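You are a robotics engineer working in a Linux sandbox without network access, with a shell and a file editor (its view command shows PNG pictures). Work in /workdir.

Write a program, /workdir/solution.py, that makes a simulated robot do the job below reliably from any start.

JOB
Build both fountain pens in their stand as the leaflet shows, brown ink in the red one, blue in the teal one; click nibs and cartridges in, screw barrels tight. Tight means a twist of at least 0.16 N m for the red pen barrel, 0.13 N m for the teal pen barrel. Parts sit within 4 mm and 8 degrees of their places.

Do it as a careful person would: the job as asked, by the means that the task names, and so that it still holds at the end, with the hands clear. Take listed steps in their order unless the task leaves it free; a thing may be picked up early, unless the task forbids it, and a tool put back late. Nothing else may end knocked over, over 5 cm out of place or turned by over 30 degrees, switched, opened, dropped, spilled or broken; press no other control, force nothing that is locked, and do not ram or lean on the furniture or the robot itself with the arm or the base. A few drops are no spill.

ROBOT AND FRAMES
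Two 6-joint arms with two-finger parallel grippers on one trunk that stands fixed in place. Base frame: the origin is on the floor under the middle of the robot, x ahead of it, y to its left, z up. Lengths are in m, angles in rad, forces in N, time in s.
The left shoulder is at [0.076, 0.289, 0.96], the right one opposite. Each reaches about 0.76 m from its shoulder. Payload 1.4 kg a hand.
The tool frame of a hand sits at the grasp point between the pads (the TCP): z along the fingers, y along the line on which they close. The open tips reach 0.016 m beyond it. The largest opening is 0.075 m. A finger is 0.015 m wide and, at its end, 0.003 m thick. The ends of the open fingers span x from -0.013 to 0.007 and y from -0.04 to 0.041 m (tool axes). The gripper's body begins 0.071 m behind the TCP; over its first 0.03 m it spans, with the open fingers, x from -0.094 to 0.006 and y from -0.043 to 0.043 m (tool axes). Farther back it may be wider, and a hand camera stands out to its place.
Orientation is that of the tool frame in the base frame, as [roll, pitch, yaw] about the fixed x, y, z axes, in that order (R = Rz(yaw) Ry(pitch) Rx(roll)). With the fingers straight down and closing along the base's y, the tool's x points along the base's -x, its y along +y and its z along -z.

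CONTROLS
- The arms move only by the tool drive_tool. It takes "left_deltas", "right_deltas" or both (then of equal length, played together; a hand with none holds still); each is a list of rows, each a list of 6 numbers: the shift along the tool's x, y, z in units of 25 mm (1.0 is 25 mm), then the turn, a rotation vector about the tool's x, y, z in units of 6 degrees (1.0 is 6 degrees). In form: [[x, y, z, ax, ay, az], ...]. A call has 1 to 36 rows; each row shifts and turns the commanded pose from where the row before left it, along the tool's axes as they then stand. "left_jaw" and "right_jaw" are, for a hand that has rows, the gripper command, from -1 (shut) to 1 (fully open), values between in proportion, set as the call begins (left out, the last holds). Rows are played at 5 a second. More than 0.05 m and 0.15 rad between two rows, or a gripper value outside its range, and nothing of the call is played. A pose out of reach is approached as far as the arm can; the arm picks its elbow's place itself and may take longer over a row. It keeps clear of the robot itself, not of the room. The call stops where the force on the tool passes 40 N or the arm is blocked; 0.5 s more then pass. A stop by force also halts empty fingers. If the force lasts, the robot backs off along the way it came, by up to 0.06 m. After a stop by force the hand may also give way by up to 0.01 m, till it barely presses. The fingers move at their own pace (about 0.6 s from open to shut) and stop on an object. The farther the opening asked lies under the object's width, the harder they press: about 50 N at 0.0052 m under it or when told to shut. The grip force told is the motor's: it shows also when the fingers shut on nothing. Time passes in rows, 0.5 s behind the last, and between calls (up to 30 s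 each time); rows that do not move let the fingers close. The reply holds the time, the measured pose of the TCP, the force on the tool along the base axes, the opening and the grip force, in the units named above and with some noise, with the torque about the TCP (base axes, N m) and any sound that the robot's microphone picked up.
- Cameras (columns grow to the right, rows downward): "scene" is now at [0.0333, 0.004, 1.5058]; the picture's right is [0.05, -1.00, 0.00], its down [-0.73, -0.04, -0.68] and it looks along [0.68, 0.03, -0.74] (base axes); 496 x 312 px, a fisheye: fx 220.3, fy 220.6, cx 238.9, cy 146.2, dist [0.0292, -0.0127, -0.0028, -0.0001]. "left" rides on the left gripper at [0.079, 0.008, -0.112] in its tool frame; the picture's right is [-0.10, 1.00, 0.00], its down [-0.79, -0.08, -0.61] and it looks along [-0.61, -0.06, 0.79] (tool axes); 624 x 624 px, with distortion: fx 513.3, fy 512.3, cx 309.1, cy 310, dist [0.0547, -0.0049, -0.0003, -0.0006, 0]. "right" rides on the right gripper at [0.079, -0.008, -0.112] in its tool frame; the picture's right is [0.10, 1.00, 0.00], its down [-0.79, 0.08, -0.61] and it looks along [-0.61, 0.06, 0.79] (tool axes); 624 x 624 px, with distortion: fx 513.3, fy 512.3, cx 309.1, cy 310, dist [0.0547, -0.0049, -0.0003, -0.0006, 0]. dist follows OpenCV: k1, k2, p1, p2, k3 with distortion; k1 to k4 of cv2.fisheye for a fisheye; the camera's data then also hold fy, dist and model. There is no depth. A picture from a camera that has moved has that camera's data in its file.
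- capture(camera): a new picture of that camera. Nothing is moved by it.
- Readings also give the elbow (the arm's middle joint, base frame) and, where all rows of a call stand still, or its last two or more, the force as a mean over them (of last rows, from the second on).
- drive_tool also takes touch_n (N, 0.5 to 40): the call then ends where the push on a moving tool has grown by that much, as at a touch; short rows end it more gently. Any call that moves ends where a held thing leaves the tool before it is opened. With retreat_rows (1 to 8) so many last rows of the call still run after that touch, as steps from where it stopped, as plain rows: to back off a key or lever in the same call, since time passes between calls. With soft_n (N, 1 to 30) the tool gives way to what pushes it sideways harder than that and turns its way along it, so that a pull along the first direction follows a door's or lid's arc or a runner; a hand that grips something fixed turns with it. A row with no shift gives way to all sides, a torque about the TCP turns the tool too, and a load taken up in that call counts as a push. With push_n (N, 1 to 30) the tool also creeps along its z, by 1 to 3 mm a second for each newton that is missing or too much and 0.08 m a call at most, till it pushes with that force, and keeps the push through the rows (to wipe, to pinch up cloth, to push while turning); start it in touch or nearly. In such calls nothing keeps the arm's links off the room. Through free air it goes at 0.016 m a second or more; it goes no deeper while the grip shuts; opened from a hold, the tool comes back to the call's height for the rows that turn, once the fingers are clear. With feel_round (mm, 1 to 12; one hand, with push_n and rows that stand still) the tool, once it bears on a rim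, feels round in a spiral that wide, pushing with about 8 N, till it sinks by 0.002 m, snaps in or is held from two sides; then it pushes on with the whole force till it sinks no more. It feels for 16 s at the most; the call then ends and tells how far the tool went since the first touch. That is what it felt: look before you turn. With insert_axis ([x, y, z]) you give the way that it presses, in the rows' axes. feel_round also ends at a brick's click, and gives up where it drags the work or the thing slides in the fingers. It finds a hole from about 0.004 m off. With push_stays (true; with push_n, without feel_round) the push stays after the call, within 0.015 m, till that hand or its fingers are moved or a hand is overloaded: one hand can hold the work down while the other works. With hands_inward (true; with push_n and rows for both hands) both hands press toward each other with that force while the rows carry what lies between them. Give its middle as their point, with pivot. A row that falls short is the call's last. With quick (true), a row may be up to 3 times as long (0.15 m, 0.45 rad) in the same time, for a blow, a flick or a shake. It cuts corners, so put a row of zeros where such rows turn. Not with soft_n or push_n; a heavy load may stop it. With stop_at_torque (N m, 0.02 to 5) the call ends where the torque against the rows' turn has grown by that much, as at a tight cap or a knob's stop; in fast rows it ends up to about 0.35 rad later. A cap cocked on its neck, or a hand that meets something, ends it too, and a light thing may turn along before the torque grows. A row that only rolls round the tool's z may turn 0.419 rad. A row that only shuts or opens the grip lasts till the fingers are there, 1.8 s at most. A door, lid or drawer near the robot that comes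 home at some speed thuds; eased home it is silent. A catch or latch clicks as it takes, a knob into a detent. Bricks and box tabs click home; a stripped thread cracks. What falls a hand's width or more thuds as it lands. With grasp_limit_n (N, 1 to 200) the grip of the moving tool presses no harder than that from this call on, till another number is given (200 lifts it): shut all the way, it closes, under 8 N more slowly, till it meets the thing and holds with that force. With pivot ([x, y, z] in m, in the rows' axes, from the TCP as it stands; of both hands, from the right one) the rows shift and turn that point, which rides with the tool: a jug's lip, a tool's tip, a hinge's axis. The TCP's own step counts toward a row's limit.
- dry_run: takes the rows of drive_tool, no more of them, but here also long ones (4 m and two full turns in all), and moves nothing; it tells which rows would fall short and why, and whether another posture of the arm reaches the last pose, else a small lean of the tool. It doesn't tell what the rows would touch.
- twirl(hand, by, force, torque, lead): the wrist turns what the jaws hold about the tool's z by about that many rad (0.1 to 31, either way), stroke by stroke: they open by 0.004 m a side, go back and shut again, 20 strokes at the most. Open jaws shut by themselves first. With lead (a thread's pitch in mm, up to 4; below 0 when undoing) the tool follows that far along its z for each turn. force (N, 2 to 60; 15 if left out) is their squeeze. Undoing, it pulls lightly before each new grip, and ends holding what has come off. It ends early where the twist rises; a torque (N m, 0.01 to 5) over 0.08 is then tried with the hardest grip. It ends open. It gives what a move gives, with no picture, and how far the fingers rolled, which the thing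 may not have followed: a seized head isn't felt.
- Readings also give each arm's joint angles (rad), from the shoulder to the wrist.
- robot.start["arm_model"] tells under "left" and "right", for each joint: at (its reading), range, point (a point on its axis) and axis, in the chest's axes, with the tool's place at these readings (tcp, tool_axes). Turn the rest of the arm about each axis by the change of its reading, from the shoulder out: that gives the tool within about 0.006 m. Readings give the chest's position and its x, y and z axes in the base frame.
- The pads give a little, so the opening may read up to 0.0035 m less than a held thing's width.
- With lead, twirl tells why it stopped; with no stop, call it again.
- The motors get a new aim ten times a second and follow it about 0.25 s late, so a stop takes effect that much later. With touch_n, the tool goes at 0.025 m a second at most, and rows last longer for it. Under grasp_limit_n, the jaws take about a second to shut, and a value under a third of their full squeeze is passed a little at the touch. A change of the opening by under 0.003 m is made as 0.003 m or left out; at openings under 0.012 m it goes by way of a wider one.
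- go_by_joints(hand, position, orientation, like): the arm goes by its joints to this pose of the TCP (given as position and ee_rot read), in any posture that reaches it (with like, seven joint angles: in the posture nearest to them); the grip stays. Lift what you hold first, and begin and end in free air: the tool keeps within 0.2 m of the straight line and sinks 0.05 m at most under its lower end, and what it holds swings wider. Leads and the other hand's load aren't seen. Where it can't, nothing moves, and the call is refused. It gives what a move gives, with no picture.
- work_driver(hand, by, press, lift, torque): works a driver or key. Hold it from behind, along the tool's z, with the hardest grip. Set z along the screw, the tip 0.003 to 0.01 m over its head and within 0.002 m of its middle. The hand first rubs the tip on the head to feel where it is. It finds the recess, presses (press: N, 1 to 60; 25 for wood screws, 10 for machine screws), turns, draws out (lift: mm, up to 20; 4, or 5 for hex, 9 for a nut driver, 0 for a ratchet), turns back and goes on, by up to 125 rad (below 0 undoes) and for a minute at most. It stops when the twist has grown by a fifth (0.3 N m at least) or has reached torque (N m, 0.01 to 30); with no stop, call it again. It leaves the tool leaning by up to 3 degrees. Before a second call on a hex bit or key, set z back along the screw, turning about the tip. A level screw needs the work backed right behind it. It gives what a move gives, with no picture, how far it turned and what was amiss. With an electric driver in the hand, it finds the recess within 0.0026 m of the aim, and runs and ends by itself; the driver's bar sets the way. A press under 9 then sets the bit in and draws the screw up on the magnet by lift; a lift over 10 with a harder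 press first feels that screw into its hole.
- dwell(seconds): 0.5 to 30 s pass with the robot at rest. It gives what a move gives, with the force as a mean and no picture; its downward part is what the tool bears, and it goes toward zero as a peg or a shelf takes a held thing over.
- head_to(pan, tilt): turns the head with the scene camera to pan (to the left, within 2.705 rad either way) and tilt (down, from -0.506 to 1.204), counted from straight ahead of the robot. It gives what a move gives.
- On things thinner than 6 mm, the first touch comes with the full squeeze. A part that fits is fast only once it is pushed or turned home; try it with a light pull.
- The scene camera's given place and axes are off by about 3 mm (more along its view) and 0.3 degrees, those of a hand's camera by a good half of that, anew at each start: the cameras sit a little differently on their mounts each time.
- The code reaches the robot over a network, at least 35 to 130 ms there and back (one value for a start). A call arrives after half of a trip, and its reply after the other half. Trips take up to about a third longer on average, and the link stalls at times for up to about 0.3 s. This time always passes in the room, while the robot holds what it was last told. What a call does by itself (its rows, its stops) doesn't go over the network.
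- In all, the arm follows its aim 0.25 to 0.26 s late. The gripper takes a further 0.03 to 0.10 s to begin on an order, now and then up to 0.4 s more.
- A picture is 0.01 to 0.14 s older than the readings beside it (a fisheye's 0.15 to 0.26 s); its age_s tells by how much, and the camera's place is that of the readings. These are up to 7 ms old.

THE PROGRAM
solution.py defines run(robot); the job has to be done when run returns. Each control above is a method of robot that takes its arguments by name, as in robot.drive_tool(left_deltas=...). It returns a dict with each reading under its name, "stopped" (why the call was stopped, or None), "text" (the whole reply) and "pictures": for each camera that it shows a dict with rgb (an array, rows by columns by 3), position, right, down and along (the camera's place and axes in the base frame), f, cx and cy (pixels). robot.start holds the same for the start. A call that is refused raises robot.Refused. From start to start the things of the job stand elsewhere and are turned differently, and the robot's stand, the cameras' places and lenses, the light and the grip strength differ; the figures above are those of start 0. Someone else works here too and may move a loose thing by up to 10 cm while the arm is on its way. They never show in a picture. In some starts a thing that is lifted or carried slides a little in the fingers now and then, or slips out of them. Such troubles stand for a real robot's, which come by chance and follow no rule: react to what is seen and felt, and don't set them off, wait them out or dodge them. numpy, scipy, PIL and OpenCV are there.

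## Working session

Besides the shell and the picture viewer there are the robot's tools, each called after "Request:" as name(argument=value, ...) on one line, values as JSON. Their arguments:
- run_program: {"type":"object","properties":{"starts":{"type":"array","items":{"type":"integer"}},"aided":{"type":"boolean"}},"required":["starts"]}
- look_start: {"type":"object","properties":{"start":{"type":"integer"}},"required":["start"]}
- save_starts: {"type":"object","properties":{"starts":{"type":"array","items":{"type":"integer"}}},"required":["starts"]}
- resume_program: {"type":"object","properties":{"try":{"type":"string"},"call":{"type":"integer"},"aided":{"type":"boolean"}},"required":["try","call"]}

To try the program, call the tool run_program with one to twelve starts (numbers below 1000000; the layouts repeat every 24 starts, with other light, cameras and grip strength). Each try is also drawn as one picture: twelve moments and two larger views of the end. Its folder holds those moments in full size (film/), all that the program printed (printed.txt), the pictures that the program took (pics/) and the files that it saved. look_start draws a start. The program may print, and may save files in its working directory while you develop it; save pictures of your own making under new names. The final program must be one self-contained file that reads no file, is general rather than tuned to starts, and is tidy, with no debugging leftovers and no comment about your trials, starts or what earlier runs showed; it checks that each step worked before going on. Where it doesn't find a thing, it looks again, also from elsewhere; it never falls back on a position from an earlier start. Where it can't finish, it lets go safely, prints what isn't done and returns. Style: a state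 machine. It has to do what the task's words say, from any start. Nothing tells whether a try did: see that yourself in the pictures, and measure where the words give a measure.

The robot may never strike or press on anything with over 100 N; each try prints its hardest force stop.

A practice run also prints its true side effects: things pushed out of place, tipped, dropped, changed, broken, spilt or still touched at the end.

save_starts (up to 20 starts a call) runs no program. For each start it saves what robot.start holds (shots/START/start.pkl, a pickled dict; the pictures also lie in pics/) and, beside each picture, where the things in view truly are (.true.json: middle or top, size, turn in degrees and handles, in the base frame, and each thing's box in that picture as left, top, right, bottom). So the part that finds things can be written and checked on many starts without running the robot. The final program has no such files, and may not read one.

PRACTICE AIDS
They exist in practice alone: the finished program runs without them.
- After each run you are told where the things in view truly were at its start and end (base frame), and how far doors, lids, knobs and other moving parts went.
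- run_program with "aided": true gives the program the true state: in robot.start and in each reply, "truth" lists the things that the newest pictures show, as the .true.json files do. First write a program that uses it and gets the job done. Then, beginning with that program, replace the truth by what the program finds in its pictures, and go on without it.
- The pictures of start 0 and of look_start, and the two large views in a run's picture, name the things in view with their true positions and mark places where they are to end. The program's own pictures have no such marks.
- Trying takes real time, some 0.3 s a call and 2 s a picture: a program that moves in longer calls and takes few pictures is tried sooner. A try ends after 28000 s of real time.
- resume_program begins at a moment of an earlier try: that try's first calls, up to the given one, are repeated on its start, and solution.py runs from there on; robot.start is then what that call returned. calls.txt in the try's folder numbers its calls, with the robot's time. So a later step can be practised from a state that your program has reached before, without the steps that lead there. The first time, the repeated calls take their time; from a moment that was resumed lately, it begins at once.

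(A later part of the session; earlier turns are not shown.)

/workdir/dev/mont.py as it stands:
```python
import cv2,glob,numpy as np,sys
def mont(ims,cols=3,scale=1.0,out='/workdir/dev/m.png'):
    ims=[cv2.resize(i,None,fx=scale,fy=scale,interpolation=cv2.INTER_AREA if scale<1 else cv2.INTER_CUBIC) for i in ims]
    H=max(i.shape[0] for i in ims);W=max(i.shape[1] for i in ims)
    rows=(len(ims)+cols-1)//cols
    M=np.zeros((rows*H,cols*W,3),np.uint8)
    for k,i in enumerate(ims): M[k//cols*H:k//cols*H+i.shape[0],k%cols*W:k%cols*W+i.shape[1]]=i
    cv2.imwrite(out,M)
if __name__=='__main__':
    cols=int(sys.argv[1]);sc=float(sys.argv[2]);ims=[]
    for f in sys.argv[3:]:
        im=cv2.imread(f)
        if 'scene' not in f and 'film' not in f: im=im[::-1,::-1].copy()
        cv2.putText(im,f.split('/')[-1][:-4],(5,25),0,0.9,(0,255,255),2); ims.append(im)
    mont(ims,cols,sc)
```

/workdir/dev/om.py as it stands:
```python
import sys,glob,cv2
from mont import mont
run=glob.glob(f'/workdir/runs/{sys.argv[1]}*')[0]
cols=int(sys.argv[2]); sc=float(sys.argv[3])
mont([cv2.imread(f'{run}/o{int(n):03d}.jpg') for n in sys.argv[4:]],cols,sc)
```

Request:
resume_program(try="013_start21", call=446, aided=true)

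```text
start 21: the program ran to its end; ended at 746 s after 17 calls; force stops 0; side effects: none; picture: runs/017_start21/film.png
truly, at the start (base frame, m): pen stand middle [0.444, 0.015, 0.756], turned -98.0 degrees; teal desk pen cap middle [0.442, -0.204, 0.794], turned -2.0 degrees; red nib section middle [0.424, -0.118, 0.748], turned 139.0 degrees; brown ink cartridge middle [0.392, -0.203, 0.793], turned -2.0 degrees; red pen barrel middle [0.523, 0.227, 0.823], turned -2.0 degrees; blue ink cartridge middle [0.423, 0.231, 0.793], turned -2.0 degrees; teal pen barrel middle [0.492, -0.206, 0.823], turned -2.0 degrees; pen part holder middle [0.417, -0.203, 0.772], turned -2.0 degrees; pen part holder middle [0.448, 0.23, 0.772], turned -2.0 degrees; pen leaflet middle [0.647, -0.041, 0.873], turned -96.0 degrees
truly, at the end (base frame, m): pen stand middle [0.444, 0.015, 0.756], turned -98.0 degrees; red desk pen cap middle [0.451, 0.059, 0.778], turned 162.0 degrees; teal desk pen cap middle [0.438, -0.03, 0.778], turned 21.0 degrees; red nib section middle [0.451, 0.059, 0.8], turned -23.0 degrees; red pen barrel middle [0.451, 0.059, 0.859], turned 79.0 degrees; teal nib section middle [0.34, 0.083, 0.748], turned -169.0 degrees; teal pen barrel middle [0.492, -0.206, 0.823], turned -2.0 degrees; pen part holder middle [0.448, 0.23, 0.772], turned -2.0 degrees; pen leaflet middle [0.647, -0.041, 0.873], turned -96.0 degrees; pen part holder middle [0.417, -0.204, 0.772], turned -2.0 degrees
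== survey   call 2 t 699 cpu 0
    stand [438.88  16.07 740.  ] 82
    holder [442.72 230.53 740.  ] -2
    holder [ 412.22 -201.28  740.  ] -2
    red cap [445.14  60.63 748.  ] 82
    brown cartridge [445.14  60.63 820.  ] 82
    red barrel [445.14  60.63 823.  ] 82
    teal cap [432.62 -28.49 748.  ] 82
    blue cartridge [ 387.23 -200.55  774.  ] -2
    teal barrel [ 487.19 -203.46  786.  ] -2
    teal nib section [303.26  77.48 748.  ] 10
    red nib section [445.14  60.63 769.  ] 82
== check red barrel  call 8 t 711 cpu 1
  look 1 l d [-4.2  5.   5.1] redbar:82 sta:100 hol:81 teabar:65 teacap:86 rednib:85
check red barrel [ 0.12 -0.19  1.62]
== screw red barrel  call 11 t 720 cpu 1
[('left', -45, 70, 65, 100, 60), ('left', -45, 80, 65, 110, 60), ('left', -45, 70, 65, 90, 50), ('left', -45, 80, 65, 100, 50), ('left', -45, 90, 65, 110, 50), ('left', -45, 90, 65, 110, 50), ('left', -45, 70, 65, 80, 40), ('left', -45, 80, 65, 90, 40), ('left', -45, 90, 65, 100, 40), ('left', -45, 70, 80, 110, 130)]
plan left -45.0 70.0 0.0627175144212722 65.0 100.0 59.99999999999999
  look 2 l d [-1.  -0.1 -2.7] redbar:95 sta:82 teanib:62 rednib:60 redcap:71
  look 3 l d [-0.1  3.4 -0.4] redbar:83 sta:83 teanib:60 rednib:84
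red barrel: the red cap is not to be seen before the fingers
== recover red barrel  call 17 t 746 cpu 8
stopped
```

```bash
cd /workdir/dev; export OMP_NUM_THREADS=1; python3 om.py 017 3 0.8 1 2 3
```

```text
(no output)
```

View /workdir/dev/m.png

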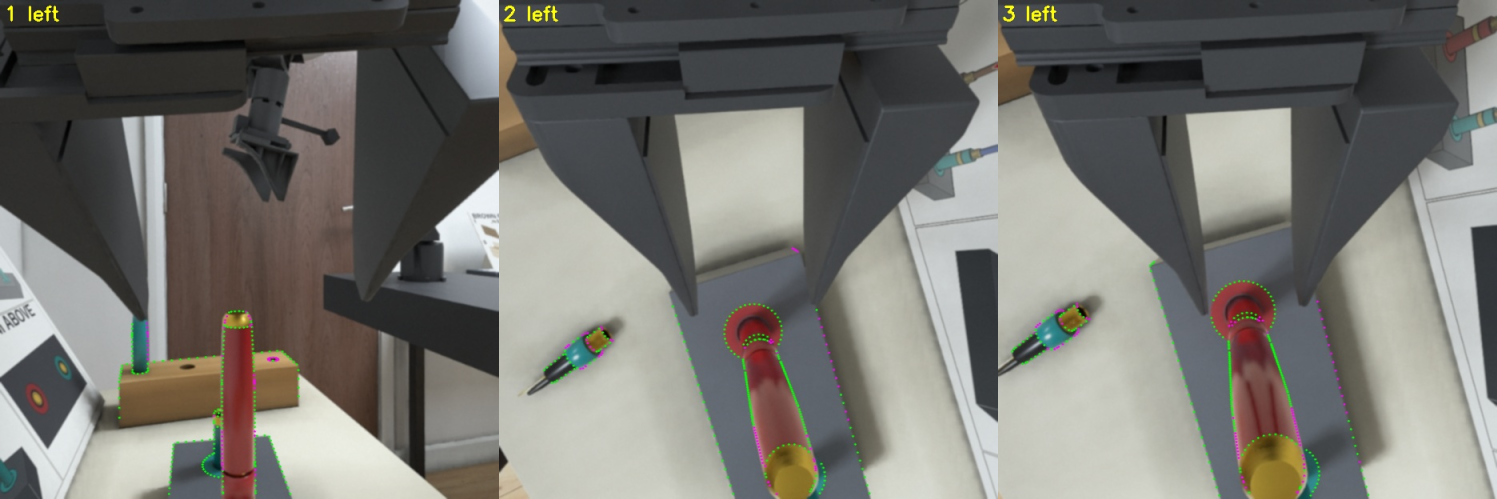

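```bash
cd /workdir; wc -l dev/src/*; ls dev runs | head -100
```

```text
   188 dev/src/a_geom.py
   185 dev/src/b1_shapes.py
    72 dev/src/b2_parts.py
   124 dev/src/c_vision.py
   427 dev/src/d_world.py
   232 dev/src/e_rig.py
   181 dev/src/f1_plan.py
    46 dev/src/f2_kinds.py
   122 dev/src/g_find.py
   207 dev/src/h_grips.py
   112 dev/src/i_bench.py
   456 dev/src/j_job.py
  2352 total
dev:
bj.sh
build.sh
bx.sh
d16.py
data.py
dbg.py
e1.py
e2.py
e3.py
e4.py
hz.py
j.py
j2.py
k0.py
keep.pkl
kin.py
lay.py
lead.py
lib.py
log.py
m.png
m0.png
m1.png
mk.sh
mont.py
old
om.py
pair.npy
sim.py
src
t.py
t2.py
t3.py
t4.py
t5.py
t6.py
tip0.py
tip1.py
two.py
two2.py
two3.pkl
two3.py
vis0.py
x0.py
x1.py
x2.py
x3.py
x4.py
x5.py
x6.py
x7.py
xj.py
y1.py
z.py

runs:
002_start1
004_start0
005_start0
006_start21
007_start21
008_start21
009_start21
010_start21
011_start21
012_start21
013_start21
014_start21
015_start21
016_start0
016_start1
016_start10
016_start11
016_start2
016_start3
016_start4
016_start5
016_start6
016_start7
016_start8
016_start9
017_start21
```

```bash
cd /workdir/dev/src; cat a_geom.py b1_shapes.py b2_parts.py
```

```text
"""Builds two fountain pens in their stand: caps, nib sections, ink cartridges, barrels.

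The arms are soft and their readings are degrees off, so everything is done by sight. Shape models
of the things are fitted to the edges in the pictures, and one Kalman filter holds the poses of the
things, the poses of held parts in the fingers and the errors of both arms. A state machine takes
each part through find, pick, (hand over), insert, (screw) and check.
"""
import functools
import itertools

import cv2
import numpy as np
from scipy.spatial import ConvexHull, cKDTree
from scipy.spatial.transform import Rotation

# ---------------------------------------------------------------------------------------------
# Geometry and kinematics
# ---------------------------------------------------------------------------------------------

MM = 0.001
DEG = np.pi / 180
EX, EY, UP = np.eye(3)
HANDS = ("left", "right")
SIDE = {"left": 1, "right": -1}
OTHER = {"left": "right", "right": "left"}

UPPER_ARM = 0.264
FOREARM = np.array([0.245, 0.0, 0.06])
WRIST_LINK = 0.074
WRIST_TO_TCP = np.array([0.044, 0.0, 0.1663])
JOINT_LOW = np.array([-2.583, -1.536, 0.24, -1.536, 0.035, -2.059])
JOINT_HIGH = np.array([3.019, 2.059, 3.054, 1.536, 3.107, 2.059])


def norm(v):
    return np.linalg.norm(v, axis=-1)


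def unit(v):
    v = np.asarray(v, float)
    return v / np.maximum(norm(v), 1e-12)[..., None]


def rot_x(a):
    c, s = np.cos(a), np.sin(a)
    return np.array([[1, 0, 0], [0, c, -s], [0, s, c]])


def rot_y(a):
    c, s = np.cos(a), np.sin(a)
    return np.array([[c, 0, s], [0, 1, 0], [-s, 0, c]])


def rot_z(a):
    c, s = np.cos(a), np.sin(a)
    return np.array([[c, -s, 0], [s, c, 0], [0, 0, 1]])


def rot_vec(v):
    return Rotation.from_rotvec(v).as_matrix()


def vec_of(R):
    return Rotation.from_matrix(R).as_rotvec()


def skew(v):
    return np.array([[0, -v[2], v[1]], [v[2], 0, -v[0]], [-v[1], v[0], 0]])


def angle_between(a, b):
    return np.arctan2(norm(np.cross(a, b)), np.dot(a, b))


def rot_between(a, b):
    """The shortest turn that takes direction a to direction b."""
    axis = np.cross(a, b)
    if norm(axis) < 1e-9:
        axis = np.cross(a, [0.3, 0.5, 0.8])
    return rot_vec(unit(axis) * angle_between(a, b))


def bearing(v):
    return np.arctan2(v[1], v[0])


def wrap(a):
    return (a + np.pi) % (2 * np.pi) - np.pi


class Pose:
    """A rigid transform; `@` chains poses or carries points."""

    def __init__(self, R=None, p=(0, 0, 0)):
        self.R = np.eye(3) if R is None else np.array(R, float)
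        self.p = np.array(p, float)

    def __matmul__(self, other):
        if isinstance(other, Pose):
            return Pose(self.R @ other.R, self.R @ other.p + self.p)
        return np.asarray(other, float) @ self.R.T + self.p

    @property
    def axis(self):
        return self.R[:, 2]

    def along(self, z):
        return self.p + z * self.axis

    def inv(self):
        return Pose(self.R.T, -self.R.T @ self.p)

    def shifted(self, v):
        return Pose(self.R, self.p + v)

    def turned(self, R, about):
        return Pose(R @ self.R, about + R @ (self.p - about))

    def toward(self, other, share):
        turn = rot_vec(share * vec_of(self.R.T @ other.R))
        return Pose(self.R @ turn, self.p + share * (other.p - self.p))


def tool_axes(heading, tilt, lean=0.0):
    """Fingers down with the camera behind them, then tilted to point along the heading."""
    return rot_z(heading) @ rot_x(lean) @ rot_y(np.pi - tilt)


def arm_base(hand):
    return np.array([0.06, 0.3 * SIDE[hand], 0.96])


def arm_chain(hand, q):
    """The tool's pose, and a point and the axis of each joint."""
    s = SIDE[hand]
    R = rot_z(-s * q[0])
    shoulder = arm_base(hand) + 0.02 * R[:, 0]
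    pitch = R[:, 1]
    R = R @ rot_y(q[1])
    elbow = shoulder + UPPER_ARM * R[:, 2]
    R = R @ rot_y(q[2] - np.pi / 2)
    knuckle = elbow + R @ FOREARM
    R = R @ rot_y(q[3])
    wrist = knuckle + WRIST_LINK * R[:, 0]
    sway = s * R[:, 2]
    R = R @ rot_z(s * (q[4] - np.pi / 2)) @ rot_x(-s * q[5]) @ rot_y(np.pi / 2)
    points = np.array([arm_base(hand), shoulder, elbow, knuckle, wrist, wrist])
    axes = np.array([-s * UP, pitch, pitch, pitch, sway, -s * R[:, 2]])
    return Pose(R, wrist + R @ WRIST_TO_TCP), points, axes


def forward(hand, q):
    return arm_chain(hand, q)[0]


def jacobian(hand, q, point):
    """Speed of a point that rides on the tool, and the tool's spin, for each joint."""
    _, points, axes = arm_chain(hand, q)
    return np.vstack([np.cross(axes, point - points).T, axes.T])


def inverse(hand, pose):
    """Joint angles for a tool pose, or None if it is too far away."""
    s = SIDE[hand]
    wrist = pose.p - pose.R @ WRIST_TO_TCP - arm_base(hand)
    yaw = bearing(wrist)
    M = rot_z(-yaw) @ pose.R @ rot_y(-np.pi / 2)
    sway = np.arcsin(np.clip(M[1, 0], -1, 1))
    pitch = np.arctan2(-M[2, 0], M[0, 0])
    N = rot_z(-sway) @ rot_y(-pitch) @ M
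    roll = np.arctan2(N[2, 1], N[1, 1])
    r = np.hypot(wrist[0], wrist[1]) - 0.02 - WRIST_LINK * np.cos(pitch)
    z = wrist[2] + WRIST_LINK * np.sin(pitch)
    a, b, d = UPPER_ARM, norm(FOREARM), np.hypot(r, z)
    if not 0.1 < d < a + b - 1e-4:
        return None
    q1 = np.pi / 2 - np.arctan2(z, r) - np.arccos((a * a + d * d - b * b) / (2 * a * d))
    q2 = np.pi - np.arccos((a * a + b * b - d * d) / (2 * a * b)) + np.arctan2(FOREARM[2], FOREARM[0])
    return np.array([-s * yaw, q1, q2, pitch - q1 - q2 + np.pi / 2, np.pi / 2 + s * sway, -s * roll])


def joint_margin(q):
    """How far the joints are from their nearest end; a straight elbow counts as one."""
    if q is None:
        return -1.0
    return min((q - JOINT_LOW).min(), (JOINT_HIGH - q).min(), 0.5 * (q[2] - JOINT_LOW[2]))


# ---------------------------------------------------------------------------------------------
# Shapes
# ---------------------------------------------------------------------------------------------

RED, TEAL, BLUE, BROWN, GOLD, WOOD, GREY, BLACK, PALE = range(9)
UNKNOWN, HIDDEN = -1, -2


class Lathe:
    """A solid of revolution about z, from a profile of (radius, height in mm, colour up to there)."""

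    def __init__(self, profile):
        points = np.array([row[:2] for row in profile], float) * MM
        self.r0, self.z0 = points[:-1].T
        self.r1, self.z1 = points[1:].T
        self.z1 = np.where(np.abs(self.z1 - self.z0) < 1e-6, self.z0 + 1e-6, self.z1)
        self.slope = (self.r1 - self.r0) / (self.z1 - self.z0)
        self.colours = np.array([row[2] for row in profile[1:]])
        self.length, self.radius = points[:, 1].max(), points[:, 0].max()
        self.centre = np.array([0, 0, self.length / 2])
        self.bound = np.hypot(self.length / 2, self.radius)
        self.rims = points[points[:, 0] > MM]

    def radius_at(self, z):
        z = np.asarray(z, float)[..., None]
        inside = (z >= np.minimum(self.z0, self.z1)) & (z <= np.maximum(self.z0, self.z1))
        return np.where(inside, self.r0 + self.slope * (z - self.z0), 0).max(-1)

    def colour_at(self, z):
        z = np.clip(z, 1e-5, self.length - 1e-5)[:, None]
        inside = (z >= np.minimum(self.z0, self.z1)) & (z <= np.maximum(self.z0, self.z1))
        return self.colours[np.where(inside, self.r0 + self.slope * (z - self.z0), 0).argmax(-1)]

    def area_of(self, colour):
        """How much of the side view has this colour."""
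        return ((self.r0 + self.r1) * np.maximum(self.z1 - self.z0, 0))[self.colours == colour].sum()

    def cast(self, eye, rays):
        """Distance to the first surface along each ray, and the colour there."""
        dx, dy, dz = (rays[:, i, None] for i in range(3))
        flat = np.abs(self.slope) > 50
        slope = np.where(flat, 0, self.slope)
        r = self.r0 + slope * (eye[2] - self.z0)
        a = dx * dx + dy * dy - (slope * dz) ** 2
        b = eye[0] * dx + eye[1] * dy - r * slope * dz
        with np.errstate(invalid="ignore", divide="ignore"):
            root = np.sqrt(b * b - a * (eye[0] ** 2 + eye[1] ** 2 - r * r))
            t = (self.z0 - eye[2]) / dz
            rho = np.hypot(eye[0] + t * dx, eye[1] + t * dy)
            best = np.where(flat & (t > 0) & ((rho - self.r0) * (rho - self.r1) <= 0), t, np.inf)
            for t in ((-b - root) / a, (-b + root) / a):
                z = eye[2] + t * dz
                hit = ~flat & (t > 0) & ((z - self.z0) * (z - self.z1) <= 0)
                best = np.minimum(best, np.where(hit, t, np.inf))
        return best.min(1), self.colours[best.argmin(1)]

    def edges(self, eye, step):
        """Points and tangents of the outline and the rims, as seen from the eye."""
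        points, tangents = [], []
        away, azimuth = np.hypot(eye[0], eye[1]), bearing(eye)
        for r0, z0, z1, slope in zip(self.r0, self.z0, self.z1, self.slope):
            if z1 - z0 < 1.5 * MM:
                continue
            n = max(1, int((z1 - z0) / step))
            z = z0 + (np.arange(n) + 0.5) / n * (z1 - z0)
            r = r0 + slope * (z - z0)
            cosine = (r0 + slope * (eye[2] - z0)) / max(away, 1e-6)
            if abs(cosine) < 1:
                for a in azimuth + np.array([1, -1]) * np.arccos(cosine):
                    points.append(np.c_[r * np.cos(a), r * np.sin(a), z])
                    tangents.append(np.tile([slope * np.cos(a), slope * np.sin(a), 1], (n, 1)))
        for r, z in self.rims:
            ring, ring_tangents = circle([0, 0, z], r, step)
            points.append(ring)
            tangents.append(ring_tangents)
        return np.vstack(points), np.vstack(tangents)

    def distance(self, points):
        z = np.clip(points[..., 2], 1e-5, self.length - 1e-5)
        out = np.hypot(points[..., 0], points[..., 1]) - self.radius_at(z)
        return np.hypot(np.maximum(out, 0), points[..., 2] - z) + np.minimum(out, 0)

    @functools.cache
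    def balls(self):
        """Centres and radii of balls that fill the shape."""
        z = np.linspace(3 * MM, self.length - 3 * MM, int(self.length / (6 * MM)))
        return np.outer(z, UP), self.radius_at(z)


def circle(centre, radius, step):
    a = np.linspace(0, 2 * np.pi, max(10, int(2 * np.pi * radius / step)), endpoint=False)
    return centre + radius * np.c_[np.cos(a), np.sin(a), 0 * a], np.c_[-np.sin(a), np.cos(a), 0 * a]


class Convex:
    """The hull of some corners."""

    def __init__(self, corners, colour=HIDDEN):
        self.corners = np.array(corners, float)
        planes = np.unique(np.round(ConvexHull(self.corners).equations, 7), axis=0)
        self.normals, self.offsets = planes[:, :3], planes[:, 3]
        self.colour = colour
        self.centre = self.corners.mean(0)
        self.bound = norm(self.corners - self.centre).max()

    def cast(self, eye, rays):
        speed = rays @ self.normals.T
        with np.errstate(divide="ignore", invalid="ignore"):
            t = -(self.normals @ eye + self.offsets) / speed
        enter = np.where(speed < 0, t, -np.inf).max(1)
        leave = np.where(speed >= 0, t, np.inf).min(1)
        return np.where((enter < leave) & (enter > 0), enter, np.inf), np.full(len(rays), self.colour)

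    def distance(self, points):
        return (points @ self.normals.T + self.offsets).max(-1)

    def wire(self, step):
        """Points along the hull's edges."""
        faces = np.abs(self.corners @ self.normals.T + self.offsets) < 1e-6
        points = [self.corners]
        for i, j in itertools.combinations(range(len(faces)), 2):
            if (faces[i] & faces[j]).sum() >= 2:
                count = int(norm(self.corners[i] - self.corners[j]) / step) + 2
                points.append(np.linspace(self.corners[i], self.corners[j], count)[1:-1])
        return np.vstack(points)

    def skin(self, step):
        """Points all over the hull."""
        points = []
        for face in self.corners[ConvexHull(self.corners).simplices]:
            n = int(norm(face - np.roll(face, 1, 0)).max() / step) + 1
            shares = np.array([(i, j) for i in range(n + 1) for j in range(n + 1 - i)]) / n
            points.append(face[0] + shares @ (face[1:] - face[0]))
        points = np.vstack(points)
        return points[np.unique((points / (0.7 * step)).round(), axis=0, return_index=True)[1]]

    @functools.cache
    def balls(self):
        points = self.wire(0.012 if self.bound < 0.15 else 0.025)
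        points = points[points[:, 2] > 0.02]
        return points, np.zeros(len(points))


def box_corners(x, y, z):
    return np.array(list(itertools.product(x, y, z)), float)


class Block(Convex):
    """A box on the table; its top bears discs of (x, radius in mm, colour), later ones uppermost."""

    def __init__(self, size, colour, discs):
        self.size = np.array(size, float) * MM
        x, y, self.height = self.size * [0.5, 0.5, 1]
        super().__init__(box_corners((-x, x), (-y, y), (0, self.height)), colour)
        self.discs = [(x * MM, r * MM, c) for x, r, c in discs]

    def cast(self, eye, rays):
        t, colours = super().cast(eye, rays)
        at = eye + rays * np.where(np.isfinite(t), t, 0)[:, None]
        on_top = np.abs(at[:, 2] - self.height) < 1e-5
        for x, r, colour in self.discs:
            colours[on_top & (np.hypot(at[:, 0] - x, at[:, 1]) < r)] = colour
        return t, colours

    def edges(self, eye, step):
        """The top's rim, the upright edges and the discs; the foot is lost in its shadow."""
        x, y = self.size[:2] / 2
        top = [np.array([sx * x, sy * y, self.height]) for sx, sy in ((1, 1), (-1, 1), (-1, -1), (1, -1))]
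        lines = list(zip(top, top[1:] + top[:1])) + [(p, p * [1, 1, 0.15]) for p in top]
        points, tangents = [], []
        for a, b in lines:
            n = max(2, int(norm(b - a) / (2 * step)))
            points.append(a + np.outer((np.arange(n) + 0.5) / n, b - a))
            tangents.append(np.tile(unit(b - a), (n, 1)))
        for x, r, _ in self.discs:
            ring, ring_tangents = circle([x, 0, self.height], r, step)
            points.append(ring)
            tangents.append(ring_tangents)
        return np.vstack(points), np.vstack(tangents)

    def distance(self, points):
        out = np.abs(points - self.centre) - self.size / 2
        return norm(np.maximum(out, 0)) + np.minimum(out.max(-1), 0)


def cap_shape(colour):
    return Lathe([(0, 0, colour), (7, 0, colour), (8, 1, colour), (8, 53, colour), (8, 60, GOLD),
                  (7.2, 60, GOLD), (5.9, 58.5, GOLD), (5.9, 15, BLACK), (0, 15, BLACK)])


def nib_shape(colour):
    return Lathe([(0, 0, HIDDEN), (3, 6, HIDDEN), (3.6, 21, HIDDEN), (4.8, 21, BLACK), (5.6, 39, BLACK),
                  (8, 39, colour), (8, 52, colour), (5.3, 52, colour), (5.3, 62, GOLD), (4, 62, GOLD),
                  (4, 50, BLACK), (0, 50, BLACK)])


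def cartridge_shape(colour):
    return Lathe([(0, 0, colour), (2.5, 0, colour), (3.5, 2, colour), (3.5, 37, colour), (2.5, 38, colour),
                  (0, 38, colour)])


def barrel_shape(colour):
    return Lathe([(0, 40, BLACK), (6, 40, BLACK), (6, 0, BLACK), (8, 0, colour), (8, 40, colour),
                  (6.7, 68, colour), (6.3, 70.5, GOLD), (4.5, 74, GOLD), (0, 74, GOLD)])


SOCKET_X = {RED: 45 * MM, TEAL: -45 * MM}
STAND = Block((160, 75, 32), GREY, [(45, 16, RED), (45, 8.4, BLACK), (-45, 16, TEAL), (-45, 8.4, BLACK)])
HOLDER = Block((190, 60, 46), WOOD, [(-75, 6, BLACK)])


LEAFLET = Convex([(x * MM, y * MM, z * MM) for y in (-210, 210)
                  for x, z in ((-97, 0), (-97, 4), (54, 265), (97, 0))])


def mirrored(corners, sign):
    return np.array(corners, float) * [MM, sign * MM, MM]


# A finger's pieces lie on the +y side of its pad; the other finger is their mirror image.
FINGER_PIECES = (
    [(7, 0, 16), (7, 2.8, 16), (-5, 0, 16), (-5, 2.8, 16),
     (7.5, 0, -13), (7.5, 8, -13), (-29, 0, -13), (-29, 8, -13)],
    [(7.5, 0, -13), (7.5, 8, -13), (-29, 0, -13), (-29, 8, -13),
     (8, 3, -42), (8, 20, -42), (-61, 3, -42), (-61, 20, -42)],
    [(8, 3, -42), (8, 20, -42), (-61, 3, -42), (-61, 20, -42), (-94, 4, -53), (-94, 24, -53),
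     (8, 4, -68), (8, 28, -68), (-94, 4, -68), (-94, 24, -68)],
)
FINGER_OUTLINE = np.array([(-21.4, 0, -5), (-4.8, 0, 15.2), (6.5, 2.1, 17), (6.5, 7.9, -12.6), (6.5, 16, -32)]) * MM
FINGERS = {sign: [Convex(mirrored(piece, sign)) for piece in FINGER_PIECES] for sign in (1, -1)}
PALM = [Convex(box_corners((-94, 9), (-44, 44), (-88, -62)) * MM),
        Convex(box_corners((-92, -15), (-30, 30), (-200, -88)) * MM)]
CAMERA_BODY = [Convex(box_corners((70, 104), (-22, 22), (-140, -106)) * MM),
               Convex(box_corners((-15, 75), (-14, 14), (-128, -114)) * MM)]


def hand_solids(tool, gap, with_camera=True):
    solids = [(piece, tool @ Pose(p=(0, sign * gap / 2, 0))) for sign in (1, -1) for piece in FINGERS[sign]]
    return solids + [(piece, tool) for piece in PALM + (CAMERA_BODY if with_camera else [])]


def cast_all(solids, eye, rays):
    """Distance, colour and index of the first solid that each ray meets."""
    depth = np.full(len(rays), np.inf)
    colour = np.full(len(rays), UNKNOWN)
    index = np.full(len(rays), -1)
    for i, (shape, pose) in enumerate(solids):
        centre = pose @ shape.centre - eye
        near = np.flatnonzero(centre @ centre - (rays @ centre) ** 2 < shape.bound ** 2)
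        if len(near):
            t, c = shape.cast(pose.inv() @ eye, rays[near] @ pose.R)
            first = t < depth[near]
            near = near[first]
            depth[near], colour[near], index[near] = t[first], c[first], i
    return depth, colour, index
```

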